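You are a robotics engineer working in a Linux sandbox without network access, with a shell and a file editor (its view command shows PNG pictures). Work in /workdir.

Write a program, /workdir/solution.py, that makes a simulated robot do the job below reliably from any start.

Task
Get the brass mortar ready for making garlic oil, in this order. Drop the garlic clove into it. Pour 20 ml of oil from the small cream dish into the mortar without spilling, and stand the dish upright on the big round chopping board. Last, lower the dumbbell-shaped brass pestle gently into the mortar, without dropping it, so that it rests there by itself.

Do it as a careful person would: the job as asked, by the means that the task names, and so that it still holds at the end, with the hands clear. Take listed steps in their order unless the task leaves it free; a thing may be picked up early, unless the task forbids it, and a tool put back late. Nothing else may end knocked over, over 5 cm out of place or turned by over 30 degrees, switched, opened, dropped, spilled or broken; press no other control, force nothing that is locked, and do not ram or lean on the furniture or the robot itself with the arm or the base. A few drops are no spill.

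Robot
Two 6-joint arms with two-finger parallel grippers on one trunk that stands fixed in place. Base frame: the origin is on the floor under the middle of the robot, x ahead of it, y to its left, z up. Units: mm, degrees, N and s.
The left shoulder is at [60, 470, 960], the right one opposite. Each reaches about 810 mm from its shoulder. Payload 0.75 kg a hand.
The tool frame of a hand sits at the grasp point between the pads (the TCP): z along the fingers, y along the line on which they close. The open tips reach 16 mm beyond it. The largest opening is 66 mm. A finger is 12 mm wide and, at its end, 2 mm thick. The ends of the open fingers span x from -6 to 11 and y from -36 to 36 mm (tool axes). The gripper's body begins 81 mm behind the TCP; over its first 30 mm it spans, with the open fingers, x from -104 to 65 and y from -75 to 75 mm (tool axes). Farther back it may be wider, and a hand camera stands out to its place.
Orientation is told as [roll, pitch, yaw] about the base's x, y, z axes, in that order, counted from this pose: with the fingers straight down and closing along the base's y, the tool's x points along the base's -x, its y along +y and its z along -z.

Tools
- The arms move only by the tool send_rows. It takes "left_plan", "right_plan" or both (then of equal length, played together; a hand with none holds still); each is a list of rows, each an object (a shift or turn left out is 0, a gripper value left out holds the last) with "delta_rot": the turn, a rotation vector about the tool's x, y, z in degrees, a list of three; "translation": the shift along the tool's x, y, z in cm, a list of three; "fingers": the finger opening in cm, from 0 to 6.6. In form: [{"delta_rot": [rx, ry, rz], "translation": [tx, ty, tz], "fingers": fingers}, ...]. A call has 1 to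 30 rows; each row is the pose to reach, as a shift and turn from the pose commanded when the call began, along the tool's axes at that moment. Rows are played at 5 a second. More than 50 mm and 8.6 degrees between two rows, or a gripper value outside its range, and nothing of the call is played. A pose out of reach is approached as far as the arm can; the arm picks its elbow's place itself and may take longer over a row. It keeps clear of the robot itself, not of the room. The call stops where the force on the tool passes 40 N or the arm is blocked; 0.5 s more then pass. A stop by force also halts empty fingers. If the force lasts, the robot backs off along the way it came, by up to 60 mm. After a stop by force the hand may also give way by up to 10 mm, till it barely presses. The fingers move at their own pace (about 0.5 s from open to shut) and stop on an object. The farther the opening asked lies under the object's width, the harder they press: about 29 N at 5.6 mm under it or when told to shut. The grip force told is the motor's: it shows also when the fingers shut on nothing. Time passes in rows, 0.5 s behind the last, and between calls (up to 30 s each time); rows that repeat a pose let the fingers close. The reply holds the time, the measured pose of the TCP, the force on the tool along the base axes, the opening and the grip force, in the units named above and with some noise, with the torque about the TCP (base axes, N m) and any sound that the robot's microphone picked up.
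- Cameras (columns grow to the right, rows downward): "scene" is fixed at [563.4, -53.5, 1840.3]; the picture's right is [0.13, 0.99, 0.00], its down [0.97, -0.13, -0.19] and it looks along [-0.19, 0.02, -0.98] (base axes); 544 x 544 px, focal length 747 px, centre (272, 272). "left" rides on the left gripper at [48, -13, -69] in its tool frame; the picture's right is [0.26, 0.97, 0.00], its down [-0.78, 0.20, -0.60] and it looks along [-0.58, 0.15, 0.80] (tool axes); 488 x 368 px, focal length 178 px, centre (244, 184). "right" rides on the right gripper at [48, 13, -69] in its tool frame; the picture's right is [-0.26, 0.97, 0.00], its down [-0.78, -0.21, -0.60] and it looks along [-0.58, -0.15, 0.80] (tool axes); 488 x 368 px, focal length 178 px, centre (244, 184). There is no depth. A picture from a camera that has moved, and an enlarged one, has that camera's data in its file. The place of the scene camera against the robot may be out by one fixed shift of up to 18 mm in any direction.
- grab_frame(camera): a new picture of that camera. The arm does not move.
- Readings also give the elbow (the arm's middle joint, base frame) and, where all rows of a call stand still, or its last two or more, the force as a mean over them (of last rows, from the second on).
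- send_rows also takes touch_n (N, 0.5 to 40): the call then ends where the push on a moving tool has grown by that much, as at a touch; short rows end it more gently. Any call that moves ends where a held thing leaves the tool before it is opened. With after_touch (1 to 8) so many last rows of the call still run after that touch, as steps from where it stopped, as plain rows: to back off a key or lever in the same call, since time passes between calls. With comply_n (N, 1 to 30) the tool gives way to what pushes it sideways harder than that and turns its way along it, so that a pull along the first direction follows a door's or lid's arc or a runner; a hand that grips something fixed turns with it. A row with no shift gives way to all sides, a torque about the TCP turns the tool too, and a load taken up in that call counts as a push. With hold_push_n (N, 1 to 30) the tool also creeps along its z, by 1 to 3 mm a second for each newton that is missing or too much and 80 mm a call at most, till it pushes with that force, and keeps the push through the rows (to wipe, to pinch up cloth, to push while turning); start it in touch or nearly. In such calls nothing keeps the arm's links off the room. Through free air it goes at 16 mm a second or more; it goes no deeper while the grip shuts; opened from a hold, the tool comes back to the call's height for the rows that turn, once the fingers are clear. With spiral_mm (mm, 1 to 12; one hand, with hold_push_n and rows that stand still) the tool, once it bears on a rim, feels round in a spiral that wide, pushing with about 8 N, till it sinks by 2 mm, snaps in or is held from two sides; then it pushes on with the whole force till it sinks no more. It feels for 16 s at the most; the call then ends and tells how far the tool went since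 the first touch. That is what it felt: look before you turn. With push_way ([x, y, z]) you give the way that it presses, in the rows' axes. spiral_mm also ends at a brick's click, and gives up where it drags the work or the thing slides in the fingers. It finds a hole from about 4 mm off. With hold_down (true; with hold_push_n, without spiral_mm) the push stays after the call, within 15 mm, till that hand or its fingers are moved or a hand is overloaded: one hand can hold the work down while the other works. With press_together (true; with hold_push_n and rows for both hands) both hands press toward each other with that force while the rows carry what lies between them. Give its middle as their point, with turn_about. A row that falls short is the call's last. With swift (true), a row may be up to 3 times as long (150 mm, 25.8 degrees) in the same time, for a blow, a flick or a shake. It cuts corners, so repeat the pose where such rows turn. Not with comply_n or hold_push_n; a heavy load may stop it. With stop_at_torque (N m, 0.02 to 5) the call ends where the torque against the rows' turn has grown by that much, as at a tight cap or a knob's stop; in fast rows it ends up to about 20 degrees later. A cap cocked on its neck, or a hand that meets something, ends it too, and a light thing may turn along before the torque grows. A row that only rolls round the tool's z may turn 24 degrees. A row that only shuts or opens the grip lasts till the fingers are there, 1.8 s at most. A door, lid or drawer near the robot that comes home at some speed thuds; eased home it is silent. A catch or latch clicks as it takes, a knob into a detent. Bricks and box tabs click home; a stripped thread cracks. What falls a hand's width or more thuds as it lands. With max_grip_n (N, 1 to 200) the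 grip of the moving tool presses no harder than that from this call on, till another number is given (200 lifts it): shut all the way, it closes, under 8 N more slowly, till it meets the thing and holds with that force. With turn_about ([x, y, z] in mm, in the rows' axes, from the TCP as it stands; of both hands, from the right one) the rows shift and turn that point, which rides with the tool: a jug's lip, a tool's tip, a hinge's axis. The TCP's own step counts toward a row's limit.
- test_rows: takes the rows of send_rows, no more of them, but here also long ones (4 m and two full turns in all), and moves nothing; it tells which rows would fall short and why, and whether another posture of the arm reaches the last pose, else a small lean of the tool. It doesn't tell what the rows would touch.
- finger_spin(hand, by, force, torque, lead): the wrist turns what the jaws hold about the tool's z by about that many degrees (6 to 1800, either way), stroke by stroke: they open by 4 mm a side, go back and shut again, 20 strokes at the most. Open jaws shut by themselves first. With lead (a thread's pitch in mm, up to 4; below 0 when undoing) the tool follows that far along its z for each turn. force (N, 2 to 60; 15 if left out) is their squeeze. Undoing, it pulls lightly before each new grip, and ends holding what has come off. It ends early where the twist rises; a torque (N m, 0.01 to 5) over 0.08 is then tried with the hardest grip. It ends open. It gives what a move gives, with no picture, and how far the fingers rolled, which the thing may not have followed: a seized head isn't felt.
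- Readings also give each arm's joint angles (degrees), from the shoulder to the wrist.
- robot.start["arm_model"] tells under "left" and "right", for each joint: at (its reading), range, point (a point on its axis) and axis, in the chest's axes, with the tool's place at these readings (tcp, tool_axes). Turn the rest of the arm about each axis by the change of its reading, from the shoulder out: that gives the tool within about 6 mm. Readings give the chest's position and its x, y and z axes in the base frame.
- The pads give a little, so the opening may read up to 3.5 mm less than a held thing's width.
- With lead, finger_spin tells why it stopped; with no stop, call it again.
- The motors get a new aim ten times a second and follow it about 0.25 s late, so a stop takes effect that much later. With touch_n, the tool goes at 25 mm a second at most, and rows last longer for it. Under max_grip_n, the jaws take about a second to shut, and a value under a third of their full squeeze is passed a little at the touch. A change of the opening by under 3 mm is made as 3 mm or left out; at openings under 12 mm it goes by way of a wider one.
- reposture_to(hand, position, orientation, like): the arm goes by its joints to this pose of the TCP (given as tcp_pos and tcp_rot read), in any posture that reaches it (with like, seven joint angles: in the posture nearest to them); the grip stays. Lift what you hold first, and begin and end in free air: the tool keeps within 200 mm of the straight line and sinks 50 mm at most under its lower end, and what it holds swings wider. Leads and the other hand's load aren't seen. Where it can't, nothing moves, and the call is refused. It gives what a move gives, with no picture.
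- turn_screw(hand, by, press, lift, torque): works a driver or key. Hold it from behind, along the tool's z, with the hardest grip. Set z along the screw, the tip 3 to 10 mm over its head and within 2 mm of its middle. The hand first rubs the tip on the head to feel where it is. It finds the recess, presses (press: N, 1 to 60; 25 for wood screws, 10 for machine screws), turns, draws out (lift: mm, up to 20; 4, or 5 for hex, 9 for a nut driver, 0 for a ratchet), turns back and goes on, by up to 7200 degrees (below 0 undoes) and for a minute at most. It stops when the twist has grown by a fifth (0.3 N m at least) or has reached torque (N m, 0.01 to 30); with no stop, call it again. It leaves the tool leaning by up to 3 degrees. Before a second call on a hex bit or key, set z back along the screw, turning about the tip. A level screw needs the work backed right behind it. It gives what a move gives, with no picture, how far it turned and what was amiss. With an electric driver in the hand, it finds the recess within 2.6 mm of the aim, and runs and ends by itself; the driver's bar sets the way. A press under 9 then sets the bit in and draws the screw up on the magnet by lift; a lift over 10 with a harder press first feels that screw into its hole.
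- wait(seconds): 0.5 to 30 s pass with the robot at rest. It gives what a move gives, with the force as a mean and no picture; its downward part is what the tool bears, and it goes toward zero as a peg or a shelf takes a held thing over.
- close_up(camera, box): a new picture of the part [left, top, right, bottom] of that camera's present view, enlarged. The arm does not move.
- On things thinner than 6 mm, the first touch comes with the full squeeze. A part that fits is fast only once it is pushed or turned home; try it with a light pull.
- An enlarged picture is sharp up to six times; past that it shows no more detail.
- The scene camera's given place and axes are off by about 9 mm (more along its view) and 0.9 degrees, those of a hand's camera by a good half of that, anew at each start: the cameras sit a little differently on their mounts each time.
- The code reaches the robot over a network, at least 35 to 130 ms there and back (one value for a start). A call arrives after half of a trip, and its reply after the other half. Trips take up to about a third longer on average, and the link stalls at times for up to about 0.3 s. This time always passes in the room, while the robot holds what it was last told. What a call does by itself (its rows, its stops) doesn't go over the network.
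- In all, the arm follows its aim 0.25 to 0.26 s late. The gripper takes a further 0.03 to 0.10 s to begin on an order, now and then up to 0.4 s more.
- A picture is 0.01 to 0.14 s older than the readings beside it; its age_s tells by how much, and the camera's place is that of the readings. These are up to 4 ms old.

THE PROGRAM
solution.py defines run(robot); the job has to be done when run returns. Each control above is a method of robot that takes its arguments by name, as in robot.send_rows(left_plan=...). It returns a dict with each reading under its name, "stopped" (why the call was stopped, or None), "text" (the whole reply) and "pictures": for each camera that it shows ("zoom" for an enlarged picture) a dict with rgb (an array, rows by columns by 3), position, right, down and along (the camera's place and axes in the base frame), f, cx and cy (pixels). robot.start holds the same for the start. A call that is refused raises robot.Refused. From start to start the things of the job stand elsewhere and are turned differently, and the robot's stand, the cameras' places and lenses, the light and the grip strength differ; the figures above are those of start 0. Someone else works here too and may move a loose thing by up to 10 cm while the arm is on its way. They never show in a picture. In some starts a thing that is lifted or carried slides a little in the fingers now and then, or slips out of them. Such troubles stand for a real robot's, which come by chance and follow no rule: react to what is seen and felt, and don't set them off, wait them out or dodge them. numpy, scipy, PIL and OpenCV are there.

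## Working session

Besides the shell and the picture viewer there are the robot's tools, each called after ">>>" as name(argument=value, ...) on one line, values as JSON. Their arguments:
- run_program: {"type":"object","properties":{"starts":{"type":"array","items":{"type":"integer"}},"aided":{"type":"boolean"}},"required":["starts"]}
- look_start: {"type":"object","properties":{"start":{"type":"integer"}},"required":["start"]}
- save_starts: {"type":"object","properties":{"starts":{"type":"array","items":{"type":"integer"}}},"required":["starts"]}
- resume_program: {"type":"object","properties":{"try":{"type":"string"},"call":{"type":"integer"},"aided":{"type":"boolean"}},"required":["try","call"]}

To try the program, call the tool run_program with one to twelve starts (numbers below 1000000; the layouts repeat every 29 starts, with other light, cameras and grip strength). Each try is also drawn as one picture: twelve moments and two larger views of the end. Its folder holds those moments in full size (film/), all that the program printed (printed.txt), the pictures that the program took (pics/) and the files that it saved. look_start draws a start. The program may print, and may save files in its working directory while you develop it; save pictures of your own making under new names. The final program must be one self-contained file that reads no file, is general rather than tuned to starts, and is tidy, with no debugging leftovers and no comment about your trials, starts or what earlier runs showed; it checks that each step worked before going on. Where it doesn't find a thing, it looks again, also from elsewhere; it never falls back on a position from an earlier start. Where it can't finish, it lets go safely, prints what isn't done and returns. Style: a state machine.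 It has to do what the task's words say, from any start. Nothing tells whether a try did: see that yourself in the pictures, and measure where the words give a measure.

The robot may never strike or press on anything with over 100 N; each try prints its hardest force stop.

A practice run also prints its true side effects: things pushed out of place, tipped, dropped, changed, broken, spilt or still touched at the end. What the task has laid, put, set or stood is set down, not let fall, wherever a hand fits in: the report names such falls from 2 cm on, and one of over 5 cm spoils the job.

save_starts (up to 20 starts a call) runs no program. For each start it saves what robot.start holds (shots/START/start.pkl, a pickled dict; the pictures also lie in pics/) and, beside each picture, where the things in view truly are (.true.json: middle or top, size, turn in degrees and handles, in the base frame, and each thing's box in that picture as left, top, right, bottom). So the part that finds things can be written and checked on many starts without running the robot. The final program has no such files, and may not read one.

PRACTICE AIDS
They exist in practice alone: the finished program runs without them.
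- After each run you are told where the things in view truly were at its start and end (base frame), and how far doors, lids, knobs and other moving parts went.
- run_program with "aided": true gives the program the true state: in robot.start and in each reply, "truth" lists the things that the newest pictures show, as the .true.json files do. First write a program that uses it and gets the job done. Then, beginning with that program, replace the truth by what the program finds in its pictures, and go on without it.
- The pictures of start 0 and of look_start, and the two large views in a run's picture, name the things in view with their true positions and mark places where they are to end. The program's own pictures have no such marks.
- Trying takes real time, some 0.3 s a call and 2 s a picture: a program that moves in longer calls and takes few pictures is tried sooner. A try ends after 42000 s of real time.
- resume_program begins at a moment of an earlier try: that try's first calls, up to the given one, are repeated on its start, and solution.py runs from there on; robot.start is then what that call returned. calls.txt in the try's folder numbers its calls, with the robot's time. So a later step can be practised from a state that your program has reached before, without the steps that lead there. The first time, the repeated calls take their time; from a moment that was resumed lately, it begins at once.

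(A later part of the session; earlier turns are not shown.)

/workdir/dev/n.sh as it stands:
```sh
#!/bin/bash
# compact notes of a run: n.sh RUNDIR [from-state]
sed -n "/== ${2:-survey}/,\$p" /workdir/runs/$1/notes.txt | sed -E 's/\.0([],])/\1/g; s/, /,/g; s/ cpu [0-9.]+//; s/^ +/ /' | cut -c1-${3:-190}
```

>>> run_program(starts=[2911,5812,8714,11615,14516,17417,20318,23220,26121,29026,31927,34828])

```text
start 2911: the program ran to its end; ended at 248 s after 179 calls; force stops 0; side effects: none; picture: runs/021_start2911/film.png
truly, at the start (base frame, mm): garlic clove middle [483.0, 115.0, 874.0], turned -88.0 degrees; brass mortar middle [545.0, -5.0, 905.0], turned -90.0 degrees; oil dish middle [619.0, -251.0, 867.0], turned -19.0 degrees; chopping board middle [585.0, 85.0, 858.0], turned -90.0 degrees; pestle middle [655.0, -150.0, 934.0], turned -90.0 degrees; dish rag middle [479.0, -346.0, 868.0], its own corners [[519.0, -279.0, 854.0], [484.0, -366.0, 853.0], [414.0, -398.0, 826.0], [410.0, -254.0, 844.0]], 32% lying open; chilli squeeze bottle middle [505.0, -448.0, 955.0], turned -90.0 degrees
truly, at the end (base frame, mm): garlic clove middle [570.0, -15.0, 891.0], turned 30.0 degrees; brass mortar middle [545.0, -5.0, 905.0], turned -90.0 degrees; oil dish middle [467.0, 95.0, 883.0], turned 21.0 degrees; chopping board middle [585.0, 85.0, 858.0], turned -90.0 degrees; pestle middle [541.0, -6.0, 966.0], turned -75.0 degrees; chilli squeeze bottle middle [505.0, -448.0, 955.0], turned -90.0 degrees; dish rag middle [479.0, -346.0, 868.0], its own corners [[519.0, -279.0, 854.0], [484.0, -366.0, 853.0], [414.0, -398.0, 826.0], [410.0, -254.0, 844.0]], 32% lying open; spice jar middle [463.0, -578.0, 1280.0], turned -118.0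 degrees; water jug middle [695.0, -422.0, 1015.0], turned -90.0 degrees; freezer door middle [337.0, -765.0, 1005.0], turned to 0.0 degrees (shut 0.0, open 110.0)
truly, parts that move: cabinet drawer slides from 0 (shut) to 260 (open) mm: 0 at the start, 0 to 0 on the way, 0 at the end; tall cabinet door turns from 0 (shut) to 88 (open) degrees: 0 at the start, 0 to 0 on the way, 0 at the end; freezer door turns from 0 (shut) to 110 (open) degrees: 0 at the start, 0 to 0 on the way, 0 at the end
Done: the mortar holds the clove, 19.0 ml of oil and the pestle.

start 5812: the program ran to its end; ended at 229 s after 175 calls; force stops 0; side effects: none; picture: runs/021_start5812/film.png
truly, at the start (base frame, mm): garlic clove middle [433.0, 65.0, 874.0], turned -88.0 degrees; brass mortar middle [495.0, -55.0, 905.0], turned -90.0 degrees; oil dish middle [580.0, -289.0, 867.0], turned -171.0 degrees; chopping board middle [535.0, 35.0, 858.0], turned -90.0 degrees; pestle middle [605.0, -200.0, 934.0], turned -90.0 degrees; dish rag middle [429.0, -396.0, 868.0], its own corners [[469.0, -329.0, 854.0], [434.0, -416.0, 853.0], [364.0, -448.0, 826.0], [360.0, -304.0, 844.0]], 32% lying open; chilli squeeze bottle middle [455.0, -498.0, 955.0], turned -90.0 degrees
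truly, at the end (base frame, mm): garlic clove middle [498.0, -74.0, 890.0], turned 46.0 degrees; brass mortar middle [495.0, -55.0, 905.0], turned -90.0 degrees; oil dish middle [444.0, 78.0, 883.0], turned -131.0 degrees; chopping board middle [535.0, 35.0, 858.0], turned -90.0 degrees; pestle middle [495.0, -43.0, 966.0], turned -72.0 degrees; chilli squeeze bottle middle [455.0, -498.0, 955.0], turned -90.0 degrees; dish rag middle [429.0, -396.0, 868.0], its own corners [[469.0, -329.0, 854.0], [434.0, -416.0, 853.0], [364.0, -448.0, 826.0], [360.0, -304.0, 844.0]], 32% lying open; water jug middle [645.0, -472.0, 1015.0], turned -90.0 degrees; storage jar middle [605.0, -635.0, 1292.0], turned -90.0 degrees
truly, parts that move: cabinet drawer slides from 0 (shut) to 260 (open) mm: 0 at the start, 0 to 0 on the way, 0 at the end; tall cabinet door turns from 0 (shut) to 88 (open) degrees: 0 at the start, 0 to 0 on the way, 0 at the end; sink tap knob turns from 0 (shut) to 120 (open) degrees: 0 at the start, 0 to 0 on the way, 0 at the end
Done: the mortar holds the clove, 19.6 ml of oil and the pestle.

start 8714: the program ran to its end; ended at 239 s after 181 calls; force stops 0; side effects: none; picture: runs/021_start8714/film.png
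truly, at the start (base frame, mm): garlic clove middle [483.0, 115.0, 874.0], turned -88.0 degrees; brass mortar middle [545.0, -5.0, 905.0], turned -90.0 degrees; oil dish middle [564.0, -184.0, 867.0], turned -176.0 degrees; chopping board middle [585.0, 85.0, 858.0], turned -90.0 degrees; pestle middle [655.0, -150.0, 934.0], turned -90.0 degrees; dish rag middle [479.0, -346.0, 868.0], its own corners [[519.0, -279.0, 854.0], [484.0, -366.0, 853.0], [414.0, -398.0, 826.0], [410.0, -254.0, 844.0]], 32% lying open
truly, at the end (base frame, mm): garlic clove middle [519.0, 5.0, 891.0], turned 86.0 degrees; brass mortar middle [545.0, -5.0, 905.0], turned -90.0 degrees; oil dish middle [472.0, 106.0, 883.0], turned -139.0 degrees; chopping board middle [585.0, 85.0, 858.0], turned -90.0 degrees; pestle middle [562.0, -5.0, 966.0], turned -75.0 degrees; chilli squeeze bottle middle [505.0, -448.0, 955.0], turned -90.0 degrees; spice jar middle [463.0, -578.0, 1280.0], turned -118.0 degrees; dish rag middle [479.0, -346.0, 868.0], its own corners [[519.0, -279.0, 854.0], [484.0, -366.0, 853.0], [414.0, -398.0, 826.0], [410.0, -254.0, 844.0]], 32% lying open; spice jar lid middle [463.0, -578.0, 1327.0], turned -118.0 degrees; water jug middle [695.0, -422.0, 1015.0], turned -90.0 degrees; freezer door middle [337.0, -765.0, 1005.0], turned to 0.0 degrees (shut 0.0, open 110.0)
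truly, parts that move: cabinet drawer slides from 0 (shut) to 260 (open) mm: 0 at the start, 0 to 0 on the way, 0 at the end; tall cabinet door turns from 0 (shut) to 88 (open) degrees: 0 at the start, 0 to 0 on the way, 0 at the end; freezer door turns from 0 (shut) to 110 (open) degrees: 0 at the start, 0 to 0 on the way, 0 at the end
Done: the mortar holds the clove, 18.6 ml of oil and the pestle.

start 11615: the program ran to its end; ended at 230 s after 178 calls; force stops 0; side effects: none; picture: runs/021_start11615/film.png
truly, at the start (base frame, mm): garlic clove middle [483.0, 65.0, 874.0], turned -88.0 degrees; brass mortar middle [545.0, -55.0, 905.0], turned -90.0 degrees; oil dish middle [547.0, -238.0, 867.0], turned 85.0 degrees; chopping board middle [585.0, 35.0, 858.0], turned -90.0 degrees; pestle middle [655.0, -200.0, 934.0], turned -90.0 degrees; dish rag middle [479.0, -396.0, 868.0], its own corners [[519.0, -329.0, 854.0], [484.0, -416.0, 853.0], [414.0, -448.0, 826.0], [410.0, -304.0, 844.0]], 32% lying open; chilli squeeze bottle middle [505.0, -498.0, 955.0], turned -90.0 degrees
truly, at the end (base frame, mm): brass mortar middle [545.0, -55.0, 905.0], turned -90.0 degrees; oil dish middle [495.0, 79.0, 883.0], turned 98.0 degrees; chopping board middle [585.0, 35.0, 858.0], turned -90.0 degrees; pestle middle [552.0, -49.0, 966.0], turned -74.0 degrees; chilli squeeze bottle middle [505.0, -498.0, 955.0], turned -90.0 degrees; dish rag middle [479.0, -396.0, 868.0], its own corners [[519.0, -329.0, 854.0], [484.0, -416.0, 853.0], [414.0, -448.0, 826.0], [410.0, -304.0, 844.0]], 32% lying open; spice jar middle [463.0, -628.0, 1280.0], turned -118.0 degrees; spice jar lid middle [463.0, -628.0, 1327.0], turned -118.0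 degrees; water jug middle [695.0, -472.0, 1015.0], turned -90.0 degrees
truly, parts that move: cabinet drawer slides from 0 (shut) to 260 (open) mm: 0 at the start, 0 to 0 on the way, 0 at the end; tall cabinet door turns from 0 (shut) to 88 (open) degrees: 0 at the start, 0 to 0 on the way, 0 at the end
Done: the mortar holds the clove, 20.2 ml of oil and the pestle.

start 14516: the program ran to its end; ended at 247 s after 191 calls; force stops 0; side effects: none; picture: runs/021_start14516/film.png
truly, at the start (base frame, mm): garlic clove middle [433.0, 65.0, 874.0], turned -88.0 degrees; brass mortar middle [495.0, -55.0, 905.0], turned -90.0 degrees; oil dish middle [508.0, -228.0, 867.0], turned 72.0 degrees; chopping board middle [535.0, 35.0, 858.0], turned -90.0 degrees; pestle middle [605.0, -200.0, 934.0], turned -90.0 degrees; dish rag middle [429.0, -396.0, 868.0], its own corners [[469.0, -329.0, 854.0], [434.0, -416.0, 853.0], [364.0, -448.0, 826.0], [360.0, -304.0, 844.0]], 32% lying open; chilli squeeze bottle middle [455.0, -498.0, 955.0], turned -90.0 degrees
truly, at the end (base frame, mm): garlic clove middle [516.0, -67.0, 891.0], turned -84.0 degrees; brass mortar middle [495.0, -55.0, 905.0], turned -90.0 degrees; oil dish middle [445.0, 87.0, 883.0], turned 84.0 degrees; chopping board middle [535.0, 35.0, 858.0], turned -90.0 degrees; pestle middle [490.0, -53.0, 966.0], turned -72.0 degrees; chilli squeeze bottle middle [455.0, -498.0, 955.0], turned -90.0 degrees; dish rag middle [429.0, -396.0, 868.0], its own corners [[469.0, -329.0, 854.0], [434.0, -416.0, 853.0], [364.0, -448.0, 826.0], [360.0, -304.0, 844.0]], 32% lying open; water jug middle [645.0, -472.0, 1015.0], turned -90.0 degrees; sink scraper middle [578.0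, 346.0, 859.0], turned -88.0 degrees; storage jar middle [605.0, -635.0, 1292.0], turned -90.0 degrees
truly, parts that move: cabinet drawer slides from 0 (shut) to 260 (open) mm: 0 at the start, 0 to 0 on the way, 0 at the end; tall cabinet door turns from 0 (shut) to 88 (open) degrees: 0 at the start, 0 to 0 on the way, 0 at the end; sink tap knob turns from 0 (shut) to 120 (open) degrees: 0 at the start, 0 to 0 on the way, 0 at the end
Done: the mortar holds the clove, 21.1 ml of oil and the pestle.

start 17417: the program ran to its end; ended at 233 s after 186 calls; force stops 0; side effects: none; picture: runs/021_start17417/film.png
truly, at the start (base frame, mm): garlic clove middle [483.0, 115.0, 874.0], turned -88.0 degrees; brass mortar middle [545.0, -5.0, 905.0], turned -90.0 degrees; oil dish middle [563.0, -174.0, 867.0], turned -11.0 degrees; chopping board middle [585.0, 85.0, 858.0], turned -90.0 degrees; pestle middle [655.0, -150.0, 934.0], turned -90.0 degrees; dish rag middle [479.0, -346.0, 868.0], its own corners [[519.0, -279.0, 854.0], [484.0, -366.0, 853.0], [414.0, -398.0, 826.0], [410.0, -254.0, 844.0]], 32% lying open
truly, at the end (base frame, mm): garlic clove middle [523.0, -6.0, 890.0], turned -158.0 degrees; brass mortar middle [545.0, -5.0, 905.0], turned -90.0 degrees; oil dish middle [463.0, 103.0, 883.0], turned 25.0 degrees; chopping board middle [585.0, 85.0, 858.0], turned -90.0 degrees; pestle middle [560.0, -4.0, 966.0], turned -75.0 degrees; chilli squeeze bottle middle [505.0, -448.0, 955.0], turned -90.0 degrees; dish rag middle [479.0, -346.0, 868.0], its own corners [[519.0, -279.0, 854.0], [484.0, -366.0, 853.0], [414.0, -398.0, 826.0], [410.0, -254.0, 844.0]], 32% lying open; spice jar middle [463.0, -578.0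, 1280.0], turned -118.0 degrees; water jug middle [695.0, -422.0, 1015.0], turned -90.0 degrees; freezer door middle [337.0, -765.0, 1005.0], turned to 0.0 degrees (shut 0.0, open 110.0); sink scraper middle [628.0, 396.0, 859.0], turned -88.0 degrees
truly, parts that move: cabinet drawer slides from 0 (shut) to 260 (open) mm: 0 at the start, 0 to 0 on the way, 0 at the end; tall cabinet door turns from 0 (shut) to 88 (open) degrees: 0 at the start, 0 to 0 on the way, 0 at the end; freezer door turns from 0 (shut) to 110 (open) degrees: 0 at the start, 0 to 0 on the way, 0 at the end
Done: the mortar holds the clove, 19.0 ml of oil and the pestle.

start 20318: the program ran to its end; ended at 218 s after 167 calls; force stops 0; side effects: none; picture: runs/021_start20318/film.png
truly, at the start (base frame, mm): garlic clove middle [483.0, 115.0, 874.0], turned -88.0 degrees; brass mortar middle [545.0, -5.0, 905.0], turned -90.0 degrees; oil dish middle [513.0, -165.0, 867.0], turned -170.0 degrees; chopping board middle [585.0, 85.0, 858.0], turned -90.0 degrees; pestle middle [655.0, -150.0, 934.0], turned -90.0 degrees; dish rag middle [479.0, -346.0, 868.0], its own corners [[519.0, -279.0, 854.0], [484.0, -366.0, 853.0], [414.0, -398.0, 826.0], [410.0, -254.0, 844.0]], 32% lying open
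truly, at the end (base frame, mm): garlic clove middle [536.0, 10.0, 890.0], turned -131.0 degrees; brass mortar middle [545.0, -5.0, 905.0], turned -90.0 degrees; oil dish middle [466.0, 99.0, 883.0], turned -124.0 degrees; chopping board middle [585.0, 85.0, 858.0], turned -90.0 degrees; pestle middle [558.0, -9.0, 966.0], turned -76.0 degrees; chilli squeeze bottle middle [505.0, -448.0, 955.0], turned -90.0 degrees; spice jar middle [463.0, -578.0, 1280.0], turned -118.0 degrees; dish rag middle [479.0, -346.0, 868.0], its own corners [[519.0, -279.0, 854.0], [484.0, -366.0, 853.0], [414.0, -398.0, 826.0], [410.0, -254.0, 844.0]], 32% lying open; spice jar lid middle [463.0, -578.0, 1327.0], turned -118.0 degrees; spice jar middle [442.0, -640.0, 1278.0], turned -132.0 degrees; spice jar lid middle [442.0, -640.0, 1323.0], turned -132.0 degrees; water jug middle [695.0, -422.0, 1015.0], turned -90.0 degrees; freezer door middle [337.0, -765.0, 1005.0], turned to 0.0 degrees (shut 0.0, open 110.0); sink scraper middle [628.0, 396.0, 859.0], turned -88.0 degrees
truly, parts that move: cabinet drawer slides from 0 (shut) to 260 (open) mm: 0 at the start, 0 to 0 on the way, 0 at the end; tall cabinet door turns from 0 (shut) to 88 (open) degrees: 0 at the start, 0 to 0 on the way, 0 at the end; freezer door turns from 0 (shut) to 110 (open) degrees: 0 at the start, 0 to 0 on the way, 0 at the end
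Done: the mortar holds the clove, 18.4 ml of oil and the pestle.

start 23220: the program ran to its end; ended at 239 s after 174 calls; force stops 0; side effects: none; picture: runs/021_start23220/film.png
truly, at the start (base frame, mm): garlic clove middle [483.0, 115.0, 874.0], turned -88.0 degrees; brass mortar middle [545.0, -5.0, 905.0], turned -90.0 degrees; oil dish middle [527.0, -175.0, 867.0], turned -118.0 degrees; chopping board middle [585.0, 85.0, 858.0], turned -90.0 degrees; pestle middle [655.0, -150.0, 934.0], turned -90.0 degrees; dish rag middle [479.0, -346.0, 868.0], its own corners [[519.0, -279.0, 854.0], [484.0, -366.0, 853.0], [414.0, -398.0, 826.0], [410.0, -254.0, 844.0]], 32% lying open
truly, at the end (base frame, mm): garlic clove middle [549.0, -18.0, 890.0], turned 29.0 degrees; brass mortar middle [545.0, -5.0, 905.0], turned -90.0 degrees; oil dish middle [468.0, 113.0, 883.0], turned -81.0 degrees; chopping board middle [585.0, 85.0, 858.0], turned -90.0 degrees; pestle middle [540.0, 10.0, 966.0], turned -74.0 degrees; chilli squeeze bottle middle [505.0, -448.0, 955.0], turned -90.0 degrees; dish rag middle [479.0, -346.0, 868.0], its own corners [[519.0, -279.0, 854.0], [484.0, -366.0, 853.0], [414.0, -398.0, 826.0], [410.0, -254.0, 844.0]], 32% lying open; water jug middle [695.0, -422.0, 1015.0], turned -90.0 degrees; freezer door middle [337.0, -765.0, 1005.0], turned to 0.0 degrees (shut 0.0, open 110.0)
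truly, parts that move: cabinet drawer slides from 0 (shut) to 260 (open) mm: 0 at the start, 0 to 0 on the way, 0 at the end; tall cabinet door turns from 0 (shut) to 88 (open) degrees: 0 at the start, 0 to 0 on the way, 0 at the end; freezer door turns from 0 (shut) to 110 (open) degrees: 0 at the start, 0 to 0 on the way, 0 at the end
Done: the mortar holds the clove, 19.8 ml of oil and the pestle.

start 26121: the program ran to its end; ended at 254 s after 189 calls; force stops 0; side effects: none; picture: runs/021_start26121/film.png
truly, at the start (base frame, mm): garlic clove middle [483.0, 115.0, 874.0], turned -88.0 degrees; brass mortar middle [545.0, -5.0, 905.0], turned -90.0 degrees; oil dish middle [520.0, -184.0, 867.0], turned 95.0 degrees; chopping board middle [585.0, 85.0, 858.0], turned -90.0 degrees; pestle middle [655.0, -150.0, 934.0], turned -90.0 degrees; dish rag middle [479.0, -346.0, 868.0], its own corners [[519.0, -279.0, 854.0], [484.0, -366.0, 853.0], [414.0, -398.0, 826.0], [410.0, -254.0, 844.0]], 32% lying open
truly, at the end (base frame, mm): garlic clove middle [532.0, 20.0, 891.0], turned -154.0 degrees; brass mortar middle [545.0, -5.0, 905.0], turned -90.0 degrees; oil dish middle [455.0, 89.0, 883.0], turned 120.0 degrees; chopping board middle [585.0, 85.0, 858.0], turned -90.0 degrees; pestle middle [543.0, -20.0, 966.0], turned -75.0 degrees; chilli squeeze bottle middle [505.0, -448.0, 955.0], turned -90.0 degrees; spice jar middle [463.0, -578.0, 1280.0], turned -118.0 degrees; dish rag middle [479.0, -346.0, 868.0], its own corners [[519.0, -279.0, 854.0], [484.0, -366.0, 853.0], [414.0, -398.0, 826.0], [410.0, -254.0, 844.0]], 32% lying open; water jug middle [695.0, -422.0, 1015.0], turned -90.0 degrees; freezer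 door middle [337.0, -765.0, 1005.0], turned to 0.0 degrees (shut 0.0, open 110.0); sink scraper middle [628.0, 396.0, 859.0], turned -88.0 degrees
truly, parts that move: cabinet drawer slides from 0 (shut) to 260 (open) mm: 0 at the start, 0 to 0 on the way, 0 at the end; tall cabinet door turns from 0 (shut) to 88 (open) degrees: 0 at the start, 0 to 0 on the way, 0 at the end; freezer door turns from 0 (shut) to 110 (open) degrees: 0 at the start, 0 to 0 on the way, 0 at the end
Done: the mortar holds the clove, 20.4 ml of oil and the pestle.

start 29026: the program ran to its end; ended at 247 s after 204 calls; force stops 0; side effects: none; picture: runs/021_start29026/film.png
truly, at the start (base frame, mm): garlic clove middle [483.0, 115.0, 874.0], turned -88.0 degrees; brass mortar middle [545.0, -5.0, 905.0], turned -90.0 degrees; oil dish middle [507.0, -171.0, 867.0], turned 31.0 degrees; chopping board middle [585.0, 85.0, 858.0], turned -90.0 degrees; pestle middle [655.0, -150.0, 934.0], turned -90.0 degrees; dish rag middle [479.0, -346.0, 868.0], its own corners [[519.0, -279.0, 854.0], [484.0, -366.0, 853.0], [414.0, -398.0, 826.0], [410.0, -254.0, 844.0]], 32% lying open
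truly, at the end (base frame, mm): garlic clove middle [570.0, -3.0, 890.0], turned -64.0 degrees; brass mortar middle [545.0, -5.0, 905.0], turned -90.0 degrees; oil dish middle [455.0, 91.0, 883.0], turned 78.0 degrees; chopping board middle [585.0, 85.0, 858.0], turned -90.0 degrees; pestle middle [540.0, -2.0, 966.0], turned -73.0 degrees; chilli squeeze bottle middle [505.0, -448.0, 955.0], turned -90.0 degrees; spice jar middle [463.0, -578.0, 1280.0], turned -118.0 degrees; dish rag middle [479.0, -346.0, 868.0], its own corners [[519.0, -279.0, 854.0], [484.0, -366.0, 853.0], [414.0, -398.0, 826.0], [410.0, -254.0, 844.0]], 32% lying open; spice jar lid middle [463.0, -578.0, 1327.0], turned -118.0 degrees; sink scraper middle [628.0, 396.0, 859.0], turned -88.0 degrees; water jug middle [695.0, -422.0, 1015.0], turned -90.0 degrees; freezer door middle [337.0, -765.0, 1005.0], turned to 0.0 degrees (shut 0.0, open 110.0)
truly, parts that move: cabinet drawer slides from 0 (shut) to 260 (open) mm: 0 at the start, 0 to 0 on the way, 0 at the end; tall cabinet door turns from 0 (shut) to 88 (open) degrees: 0 at the start, 0 to 0 on the way, 0 at the end; freezer door turns from 0 (shut) to 110 (open) degrees: 0 at the start, 0 to 0 on the way, 0 at the end
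Could not pick up the pestle: the pestle has been moved.
Done: the mortar holds the clove, 20.0 ml of oil and the pestle.

start 31927: the program ran to its end; ended at 244 s after 190 calls; force stops 0; side effects: none; picture: runs/021_start31927/film.png
truly, at the start (base frame, mm): garlic clove middle [483.0, 115.0, 874.0], turned -88.0 degrees; brass mortar middle [545.0, -5.0, 905.0], turned -90.0 degrees; oil dish middle [549.0, -171.0, 867.0], turned 97.0 degrees; chopping board middle [585.0, 85.0, 858.0], turned -90.0 degrees; pestle middle [655.0, -150.0, 934.0], turned -90.0 degrees; dish rag middle [479.0, -346.0, 868.0], its own corners [[519.0, -279.0, 854.0], [484.0, -366.0, 853.0], [414.0, -398.0, 826.0], [410.0, -254.0, 844.0]], 32% lying open
truly, at the end (base frame, mm): garlic clove middle [570.0, -11.0, 890.0], turned 84.0 degrees; brass mortar middle [545.0, -5.0, 905.0], turned -90.0 degrees; oil dish middle [469.0, 116.0, 883.0], turned 130.0 degrees; chopping board middle [585.0, 85.0, 858.0], turned -90.0 degrees; pestle middle [537.0, -4.0, 966.0], turned -74.0 degrees; chilli squeeze bottle middle [505.0, -448.0, 955.0], turned -90.0 degrees; dish rag middle [479.0, -346.0, 868.0], its own corners [[519.0, -279.0, 854.0], [484.0, -366.0, 853.0], [414.0, -398.0, 826.0], [410.0, -254.0, 844.0]], 32% lying open; water jug middle [695.0, -422.0, 1015.0], turned -90.0 degrees; freezer door middle [337.0, -765.0, 1005.0], turned to 0.0 degrees (shut 0.0, open 110.0)
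truly, parts that move: cabinet drawer slides from 0 (shut) to 260 (open) mm: 0 at the start, 0 to 0 on the way, 0 at the end; tall cabinet door turns from 0 (shut) to 88 (open) degrees: 0 at the start, 0 to 0 on the way, 0 at the end; freezer door turns from 0 (shut) to 110 (open) degrees: 0 at the start, 0 to 0 on the way, 0 at the end
Done: the mortar holds the clove, 20.8 ml of oil and the pestle.

start 34828: the program ran to its end; ended at 270 s after 202 calls; force stops 0; side effects: none; picture: runs/021_start34828/film.png
truly, at the start (base frame, mm): garlic clove middle [483.0, 115.0, 874.0], turned -88.0 degrees; brass mortar middle [545.0, -5.0, 905.0], turned -90.0 degrees; oil dish middle [612.0, -244.0, 867.0], turned -170.0 degrees; chopping board middle [585.0, 85.0, 858.0], turned -90.0 degrees; pestle middle [655.0, -150.0, 934.0], turned -90.0 degrees; dish rag middle [479.0, -346.0, 868.0], its own corners [[519.0, -279.0, 854.0], [484.0, -366.0, 853.0], [414.0, -398.0, 826.0], [410.0, -254.0, 844.0]], 32% lying open
truly, at the end (base frame, mm): brass mortar middle [545.0, -5.0, 905.0], turned -90.0 degrees; oil dish middle [476.0, 105.0, 883.0], turned -124.0 degrees; chopping board middle [585.0, 85.0, 858.0], turned -90.0 degrees; pestle middle [548.0, -13.0, 966.0], turned -76.0 degrees; chilli squeeze bottle middle [505.0, -448.0, 955.0], turned -90.0 degrees; dish rag middle [479.0, -346.0, 868.0], its own corners [[519.0, -279.0, 854.0], [484.0, -366.0, 853.0], [414.0, -398.0, 826.0], [410.0, -254.0, 844.0]], 32% lying open; water jug middle [695.0, -422.0, 1015.0], turned -90.0 degrees; freezer door middle [337.0, -765.0, 1005.0], turned to 0.0 degrees (shut 0.0, open 110.0)
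truly, parts that move: cabinet drawer slides from 0 (shut) to 260 (open) mm: 0 at the start, 0 to 0 on the way, 0 at the end; tall cabinet door turns from 0 (shut) to 88 (open) degrees: 0 at the start, 0 to 0 on the way, 0 at the end; freezer door turns from 0 (shut) to 110 (open) degrees: 0 at the start, 0 to 0 on the way, 0 at the end
Could not pick up the pestle: the pestle has been moved.
Done: the mortar holds the clove, 20.1 ml of oil and the pestle.
```

```bash
cd /workdir; for r in 021_start29026 021_start34828; do ./dev/n.sh $r pick_pestle 170 | head -32; echo; done
```

```text
== pick_pestle
 ? #135 mortar reach 12 merit [2.84] [549.6,2.1,868.2] moved [8.7,2.1,-0] tilt 1.47
 ? #136 mortar reach 15 merit [2.84] [549.5,2.4,868] moved [-0.1,0.4,3] tilt 1.17
 ? #136 clove reach 33 merit [2.19] [570.8,6.2,892.4] moved [21.3,3.3,-0.2] tilt 1.22
 #137 r n12 d [-195.6,170.7,181.8] -> [446,-101.1,1028.2] [-8.8,-44.5,49.8] F [-9.4,-9.4,-2.4] op 65.7 0.1 q [46,9,96,-12,31,8]  t 177.8
 ? #138 mortar reach 30 merit [2.12] [540.6,16.7,868.5] moved [-9,14.6,3.4] tilt 1.55
 ? #139 mortar reach 12 merit [2.28] [537.5,13.3,870.8] moved [-3.2,-3.4,2.3] tilt 1.11
 #140 l n11 d [-147.4,-139.6,194.7] -> [410.4,134.6,1011.1] [-2.3,-47.2,-42.2] F [-10.8,10.3,-0.8] op 66.0 0.0 q [43,0,112,4,21,-4]  t 180.9
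 ? #141 mortar reach 40 merit [1.88] [559.3,0.4,861.7] moved [23.6,-10.4,-6.3] tilt 0.65
 ? #142 mortar reach 12 merit [1.91] [554.3,4.6,864.5] moved [-5,4.2,2.8] tilt 0.37
 ? #143 pestle reach 12 merit [-0] [687,-113.8,877] moved [-19.9,-7.8,-0.1] tilt 0.01
 ? #144 pestle reach 140.0 merit [0.57,0.34,0.18] [658.8,-140.3,850.2] moved [-48.2,-34.3,-26.9] tilt 0.43
 ? #145 pestle reach 12 merit [0.47] [658.2,-140.4,848.8] moved [-0.6,-0.1,-1.4] tilt 0.75
 ? #146 pestle reach 12 merit [0.45] [578.6,-24.4,864.8] moved [5.2,5.6,-0.4] tilt 2.77
 #147 r n5 d [-62.8,-93.7,-3.1] -> [535.2,-131.3,1084.9] [-10.5,-55.1,50.6] F [-12.9,-7.5,-2.3] op 65.7 0.0 q [34,12,86,6,26,-15]  t 183.4
 #148 r n5 d [20.3,-86.2,66.9] -> [629.1,-168.6,1038.4] [-13.4,-66.2,51.8] F [-13,-4.1,2.2] op 65.7 0.1 q [24,24,84,64,13,-75]  t 185.0
 cal right [5.11,-4.41,5.3] 0.94
 ? #150 pestle reach 30 merit [1.61] [648,-139.5,847.2] moved [-59,-33.5,-29.9] tilt 0.59
 ? #151 pestle reach 12 merit [1.61] [644.5,-143.3,847.5] moved [-3.5,-3.8,0.3] tilt 1.42
!! the pestle has been moved
 #152 l n10 d [-32.6,-1.9,-55.5] -> [398.1,142.6,1056.1] [-2.3,-45.7,-42.4] F [0.8,-0.5,-8.9] op 66.0 0.0 q [43,-4,108,3,31,-2]  t 187.9
 #153 l n7 d [-20.7,-2.2,-70.9] -> [371.3,169,1120.3] [-2.3,-45.9,-42.3] F [2.7,-0.9,-10.1] op 66.0 0.0 q [43,-13,104,2,43,-1]  t 189.8
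== pick_pestle
 ? #154 mortar reach 12 merit [2.84] [549.4,1.9,868.6] moved [13.6,-9,0.6] tilt 1.58
 ? #155 mortar reach 15 merit [2.84] [549.4,2.2,868.4] moved [0,0.3,3.4] tilt 1.34
 ? #155 clove reach 33 merit [1.83] [570.8,6.2,892.8] moved [21.5,3.5,-0.1] tilt 1.37
 #156 r n5 d [-30.3,81.1,-63.4] -> [545.7,-130.8,1068.8] [-10.1,-54.7,49.5] F [13.4,8.3,-0.2] op 65.7 0.0 q [34,14,86,6,25,-14]  t 191.8
 #157 r n5 d [55.6,94.5,-21.8] -> [450,-95.9,1029.1] [-9.7,-44.9,50.8] F [12.6,11.2,0.2] op 65.7 0.1 q [46,10,95,-13,30,8]  t 193.3
 ? #158 mortar reach 30 merit [2.22] [538.9,16.5,868.3] moved [-10.4,14.6,3.3] tilt 1.58
 ? #159 mortar reach 12 merit [2.39] [536.6,13.7,870.7] moved [-2.4,-2.8,2.4] tilt 0.98
 #160 l n6 d [28.5,12.8,134.2] -> [431.6,121.4,1024.6] [-3.3,-48.7,-41.9] F [-6.3,5.3,1.4] op 66.0 0.0 q [42,3,106,9,22,-8]  t 195.4
 ? #161 mortar reach 40 merit [2.38] [539.5,6.5,866.2] moved [3.4,-4.6,-2.4] tilt 1.17

== pick_pestle
 ? #136 mortar reach 12 merit [2.84] [541.4,-10.7,865.4] moved [-3.7,-5.2,-0.4] tilt 0.99
 ? #137 mortar reach 15 merit [2.84] [541.3,-10.4,865.3] moved [-0.1,0.3,1.7] tilt 0.86
 ? #137 clove reach 33 merit [2.18] [559,13.5,889.7] moved [18.1,23.9,-0.1] tilt 0.87
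 #138 r n12 d [-186,154.8,184] -> [434.9,-112.4,1025.7] [-2.3,-43.8,45.3] F [-8.8,-10,-2.1] op 65.8 0.0 q [44,6,100,-3,30,2]  t 193.6
 ? #139 mortar reach 30 merit [2.24] [551.2,5,867.7] moved [9.9,15.7,4.1] tilt 2.05
 ? #140 mortar reach 12 merit [2.4] [546.5,1,870.9] moved [-4.8,-4,3.1] tilt 1.56
 #141 l n11 d [-158.2,-153.9,188.8] -> [420.5,120.5,1009.5] [3.8,-48.8,-46.9] F [-7.8,9.2,-0.8] op 65.8 0.0 q [45,3,110,-7,19,6]  t 196.9
 ? #142 mortar reach 40 merit [1.76] [541.7,-16.6,865.3] moved [-5,-13.3,-2.6] tilt 0.54
 ? #143 mortar reach 12 merit [1.84] [538.6,-13.3,867.5] moved [-3.1,3.2,2.1] tilt 0.78
 ? #144 pestle reach 12 merit [-0] [651.7,-193.5,817.4] moved [-12,0,0] tilt 0.0
 ? #145 pestle reach 140.0 merit [0.32,0,0,0,-0,-0] [651.9,-153.1,845.4] moved [-11.8,40.4,28] tilt 0.84
 #146 r n12 d [3.4,-138.9,65.8] -> [562.3,-179.7,980.6] [2.3,-65.1,-7.1] F [-10.9,-11.5,1.6] op 65.8 0.0 q [43,25,94,-83,43,107]  t 201.0
 cal right [6.51,0.57,-11.1] 0.76
 ? #148 pestle reach 30 merit [0] [627.1,-190.7,850.2] moved [-36.7,2.8,32.7] tilt 0.19
 ? #149 pestle reach 140.0 merit [1.93,0.42] [658.1,-141.3,859.6] moved [-5.6,52.2,42.2] tilt 0.91
 ? #150 pestle reach 12 merit [1.7] [650.6,-141.9,859.8] moved [-7.5,-0.6,0.2] tilt 1.35
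!! the pestle has been moved
 #151 l n10 d [-34.1,2.5,-54.6] -> [409,130.5,1056] [3.6,-47.5,-47.1] F [1.9,-2.2,-8.3] op 65.8 0.0 q [45,-2,106,-4,29,3]  t 204.6
 #152 l n7 d [-22.5,2.3,-70.2] -> [382.8,156.3,1120.2] [3.6,-47.7,-47] F [1.8,-2.9,-7.7] op 65.8 0.0 q [45,-11,103,-4,40,2]  t 206.6
 #153 r n9 d [-40.3,0.9,-43.9] -> [543.6,-178,1014.5] [-1.6,-64,-3.8] F [1.6,-0.9,-9.6] op 65.8 0.1 q [45,20,93,-76,46,97]  t 209.1
 #154 r n7 d [-26,-0.1,-63.1] -> [499.4,-171.1,1072.2] [-0.2,-64.8,-5.2] F [12.4,11.8,-1.4] op 65.8 0.1 q [51,12,94,-70,53,92]  t 211.1
== pick_pestle
 ? #155 mortar reach 12 merit [2.84] [541.3,-10.7,865.6] moved [-5.4,-7.4,-2.4] tilt 0.95
 ? #156 mortar reach 15 merit [2.84] [541.3,-10.5,865.4] moved [-0,0.2,1.7] tilt 0.89
 ? #156 clove reach 33 merit [2.25] [559,13.5,889.8] moved [18.1,23.9,-0.1] tilt 0.91
 #157 r n12 d [70.5,58,-38.8] -> [434.2,-110.1,1032.5] [1.9,-44.9,42.4] F [-7.4,-5,-5.2] op 65.8 0.0 q [43,6,100,2,30,-2]  t 214.8
 ? #158 mortar reach 30 merit [2.07] [555.2,0.2,865.2] moved [13.9,10.9,1.6] tilt 1.57
 ? #159 mortar reach 12 merit [2.41] [550.8,-3.6,868.8] moved [-4.4,-3.8,3.6] tilt 1.34
 #160 l n5 d [40.7,-16,119.9] -> [419.2,106.3,1029.5] [3,-50.2,-46.3] F [1,-0.3,5.4] op 65.8 0.0 q [47,3,106,-9,21,9]  t 216.9
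 ? #161 mortar reach 40 merit [1.91] [549.6,-5.1,865.7] moved [2.4,-2.9,-1.5] tilt 0.21
 ? #162 mortar reach 12 merit [2.07] [547.1,-3,868] moved [-2.5,2.1,2.3] tilt 0.11
```

View /workdir/runs/021_start34828/film.png

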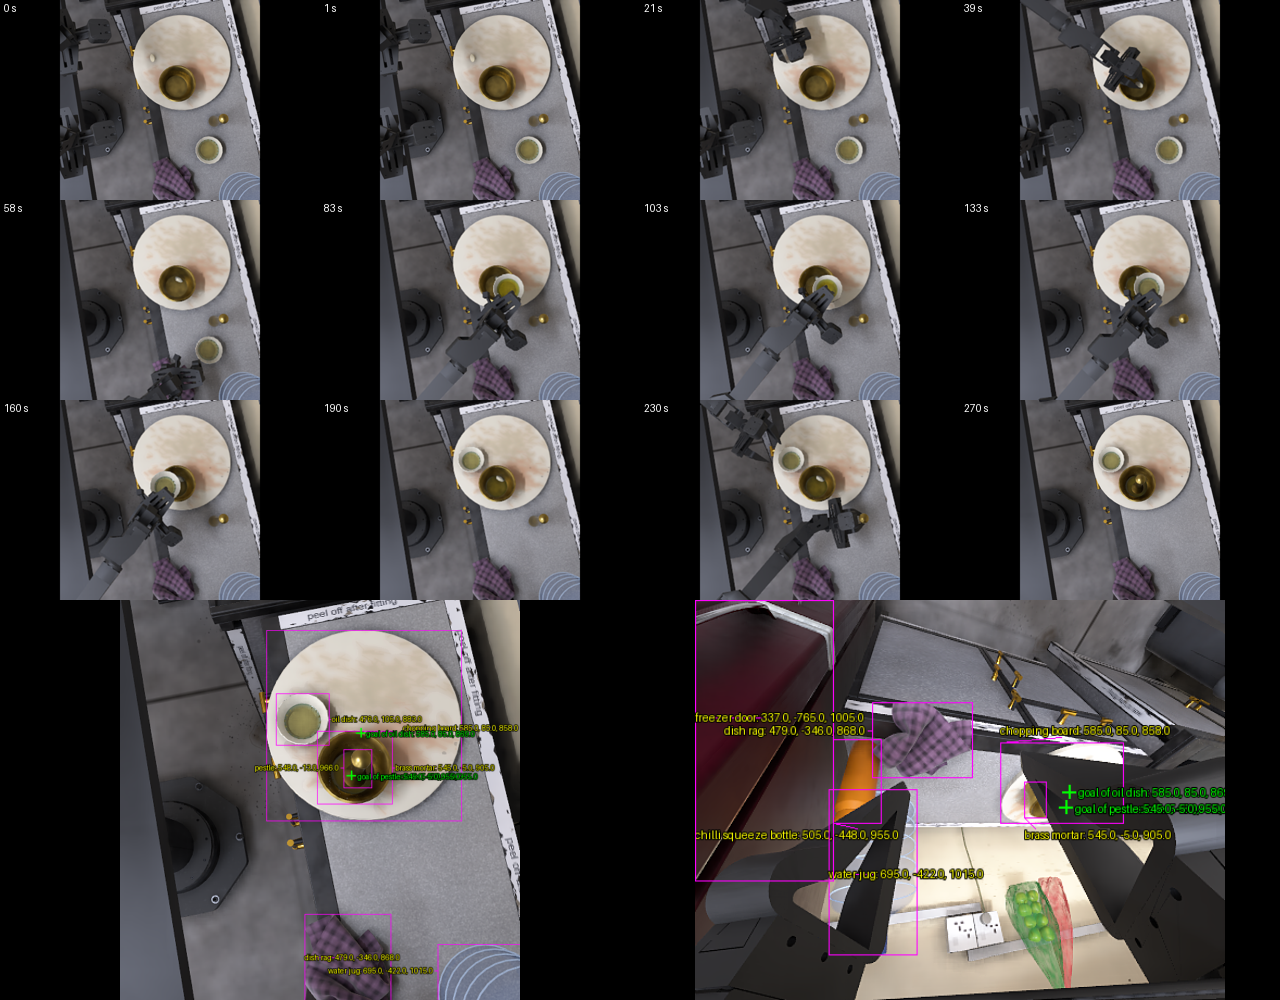

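```bash
cd /workdir; for r in 021_start29026 021_start34828; do ./dev/n.sh $r survey 170 | head -26; echo; done; for r in runs/021_*; do echo $r $(grep -m4 'pestle reach' $r/notes.txt | sed -E 's/.*merit \[([^]]*)\].*/\1;/'); done
```

```text
== survey
== survey
 ? #1 board reach 500 merit [3.87,0.28,0.26,0.22,0.2,0.14] [571.7,75.9,849.8] moved [21.7,75.9,-0.2] tilt 1.13
 ? #2 board reach 12 merit [3.85] [571.8,76,848.9] moved [0.1,0.1,-0.9] tilt 1.03
 ? #3 mortar reach 500 merit [2.33,0.01,0,0] [534.7,-16.6,864.5] moved [-37.2,-92.6,15.6] tilt 2.05
 ? #4 mortar reach 12 merit [2.84] [534.4,-17.1,869.3] moved [-0.2,-0.5,4.8] tilt 2.22
 ? #5 dish reach 500 merit [2.45,0.61,0.43,0.16] [495.7,-180.2,882.3] moved [-76.2,-256.2,33.3] tilt 1.24
 ? #6 dish reach 12 merit [2.45] [495.8,-180.6,876.2] moved [0.1,-0.4,-6] tilt 1.4
 ? #7 pestle reach 500 merit [0.55,0.31,0.18,0.12,0.12] [643.4,-158.5,849.4] moved [71.6,-234.5,0.4] tilt 0.49
 ? #8 pestle reach 12 merit [0.5] [642.9,-158.5,847.7] moved [-0.5,-0.1,-1.6] tilt 0.79
 ? #9 pestle reach 500 merit [1.99,0.25,0.23,0.15,0.09] [718.6,-130.5,855] moved [146.8,-206.5,6.1] tilt 5.05
 ? #10 pestle reach 12 merit [1.8] [688.4,-128.9,872.2] moved [-30.3,1.5,17.2] tilt 1.22
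 #11 l n27 d [-123,37.4,117.6] -> [402.3,117.2,1019.5] [-0.4,-13.8,-45.5] F [15.9,-16.7,5.4] op 66.0 0.1 q [46,17,76,0,73,0]  t 9.8
 cal left [0.42,-2.2,-3.89] 0.61
 ? #13 mortar reach 12 merit [2.84] [534.3,-15.9,868.1] moved [-0.2,1.2,3.1] tilt 1.35
 ? #14 mortar reach 60 merit [2.48] [551.9,-3.2,859.9] moved [17.6,12.8,-5] tilt 1.27
 ? #15 mortar reach 12 merit [2.39] [546.5,0.2,863.5] moved [-5.3,3.4,3.6] tilt 1.37
== pick_clove
 ? #16 clove reach 178.0 merit [1.57,1.32,0.97,0.68] [481.5,121.3,873.2] moved [-105.7,27.2,24.2] tilt 0.17
 ? #17 clove reach 12 merit [1.66] [481.9,120.8,873.1] moved [0.4,-0.5,-0.1] tilt 0.37
 #18 l n9 d [-9.7,80.3,71.1] -> [476.4,155.6,965.6] [-0.3,-26.9,-83] F [-18.2,8.4,-3.9] op 66.0 0.1 q [29,23,80,24,63,-63]  t 14.3
 cal left [0.38,-1.63,-3.56] 0.63
 ? #20 clove reach 30 merit [1.96] [486.8,113.4,873.8] moved [4.9,-7.4,0.7] tilt 0.03
 ? #21 clove reach 12 merit [1.68] [485.9,111.6,872.5] moved [-0.9,-1.8,-1.3] tilt 0.26
 #22 l n7 d [-2.3,2.3,62.5] -> [482.8,127.6,911.4] [-1.8,-24.8,-74.1] F [-16.2,10.3,0.9] op 49.9 0.1 q [33,29,80,22,55,-52]  t 16.8
 ? #23 clove reach 12 merit [1.72] [486.1,114,873.7] moved [0.3,2.3,1.3] tilt 0.27

== survey
== survey
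 ? #1 board reach 500 merit [3.76,0.41,0.2,0.2] [584.2,106.5,875.1] moved [34.2,106.5,25.1] tilt 0.58
 ? #2 board reach 12 merit [3.77] [584.3,106.5,875] moved [0.2,-0,-0.1] tilt 0.43
 ? #3 mortar reach 500 merit [2.69,0.01,0,0] [547.6,14,889] moved [-36.7,-92.4,14] tilt 2.35
 ? #4 mortar reach 12 merit [2.84] [546.5,14.4,892.5] moved [-1.1,0.4,3.5] tilt 1.72
 ? #5 dish reach 500 merit [2.46,0.58,0.45] [613.2,-222.7,902] moved [28.9,-329.1,27] tilt 1.88
 ? #6 dish reach 12 merit [2.32] [614.3,-223,897.8] moved [1.1,-0.3,-4.3] tilt 0.98
 ? #7 pestle reach 500 merit [0.3,0.12,0.1,0.07,0.07,0.01] [655.8,-128.2,874.9] moved [71.4,-234.6,-0.1] tilt 0.92
 ? #8 pestle reach 500 merit [1.97,0.11,0.1,0.08] [689.5,-173.5,840.8] moved [105.2,-280,-34.2] tilt 0.58
 ? #9 pestle reach 12 merit [1.85] [671.9,-172.3,850.6] moved [-17.6,1.3,9.8] tilt 1.04
 #10 l n24 d [-130.3,58.4,91.5] -> [408.5,142.1,1046.6] [-0.6,-13.6,-42.9] F [12.1,-13.8,6.5] op 65.9 0.1 q [43,14,75,1,77,0]  t 9.9
 cal left [-3.94,6.96,3.45] 0.64
 ? #12 mortar reach 12 merit [2.84] [545.8,14.5,892.5] moved [-0.7,0.1,1.5] tilt 1.1
 ? #13 mortar reach 60 merit [1.98] [549.6,-15.7,866.8] moved [3.8,-30.2,-24.2] tilt 1.72
 ? #14 mortar reach 12 merit [2.2] [546.6,-12.3,869] moved [-3,3.4,2.2] tilt 1.7
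== pick_clove
 ? #15 clove reach 178.0 merit [1.32,1.21,1.2,1.1,1.09,0.66] [405.8,80.1,872.2] moved [-174.3,-1.4,24.5] tilt 0.04
 ? #16 clove reach 12 merit [0.25,0.03] [406.5,82.4,872.2] moved [0.8,2.3,0] tilt 0.06
 ? #17 clove reach 12 merit [1.65] [481.1,112.4,873.3] moved [0.2,1.5,0] tilt 0.16
 #18 l n10 d [-24.9,51.2,102.3] -> [476.2,148,965.8] [3,-26.5,-86.4] F [-15.2,7.4,-2.5] op 65.9 0.1 q [30,23,80,23,61,-64]  t 15.3
 cal left [-3.94,6.96,3.45] 0.64
 ? #20 clove reach 30 merit [1.29,0.73,0.63,0.52] [471.9,120,872.2] moved [-9.1,7.6,-1.1] tilt 0.01
 ? #21 clove reach 12 merit [1.7] [481.7,114,872] moved [9.8,-6.1,-0.2] tilt 0.08
 #22 l n7 d [7.1,0.2,58.4] -> [482.3,129.6,910.9] [1.7,-25.8,-86.7] F [-13.2,9.3,0.1] op 50.0 0.0 q [32,30,80,24,56,-66]  t 18.0
 ? #23 clove reach 12 merit [1.67] [482,111.2,871.5] moved [0.3,-2.8,-0.5] tilt 0.11

runs/021_start11615 1.72, 0.47, 0.07, 0.02; 1.66; 1.64; 1.99;
runs/021_start14516 1.32, 0.22, 0.1, 0.03; 1.16; 1.04; 1.87;
runs/021_start17417 0.58, 0.43, 0.27, 0.23, 0.01; 0.47; 0.35; 1.96, 1.76, 0.24, 0.13, 0.05, 0.05;
runs/021_start20318 1.64, 0.39, 0.16, 0.09; 1.75; 1.75; 1.89;
runs/021_start23220 1.73, 0.31, 0.02, 0.02; 1.95; 1.96; 2.0;
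runs/021_start26121 1.02, 0.1, 0.05, 0.03, 0.02; 0.92; 1.98, 0.07, 0.04, 0.03, 0.01; 1.96;
runs/021_start29026 0.55, 0.31, 0.18, 0.12, 0.12; 0.5; 1.99, 0.25, 0.23, 0.15, 0.09; 1.8;
runs/021_start2911 1.22, 0.44, 0.07; 1.49; 1.77; 2.0;
runs/021_start31927 1.65, 0.27, 0.21, 0.12; 1.64; 1.68; 1.98;
runs/021_start34828 0.3, 0.12, 0.1, 0.07, 0.07, 0.01; 1.97, 0.11, 0.1, 0.08; 1.85; -0.0;
runs/021_start5812 0.59, 0.54, 0.18, 0.1, 0.06; 0.52; 0.17; 1.99, 0.41, 0.09, 0.06;
runs/021_start8714 1.01, 0.3, 0.04, 0.02; 1.12; 1.11; 1.96;
```

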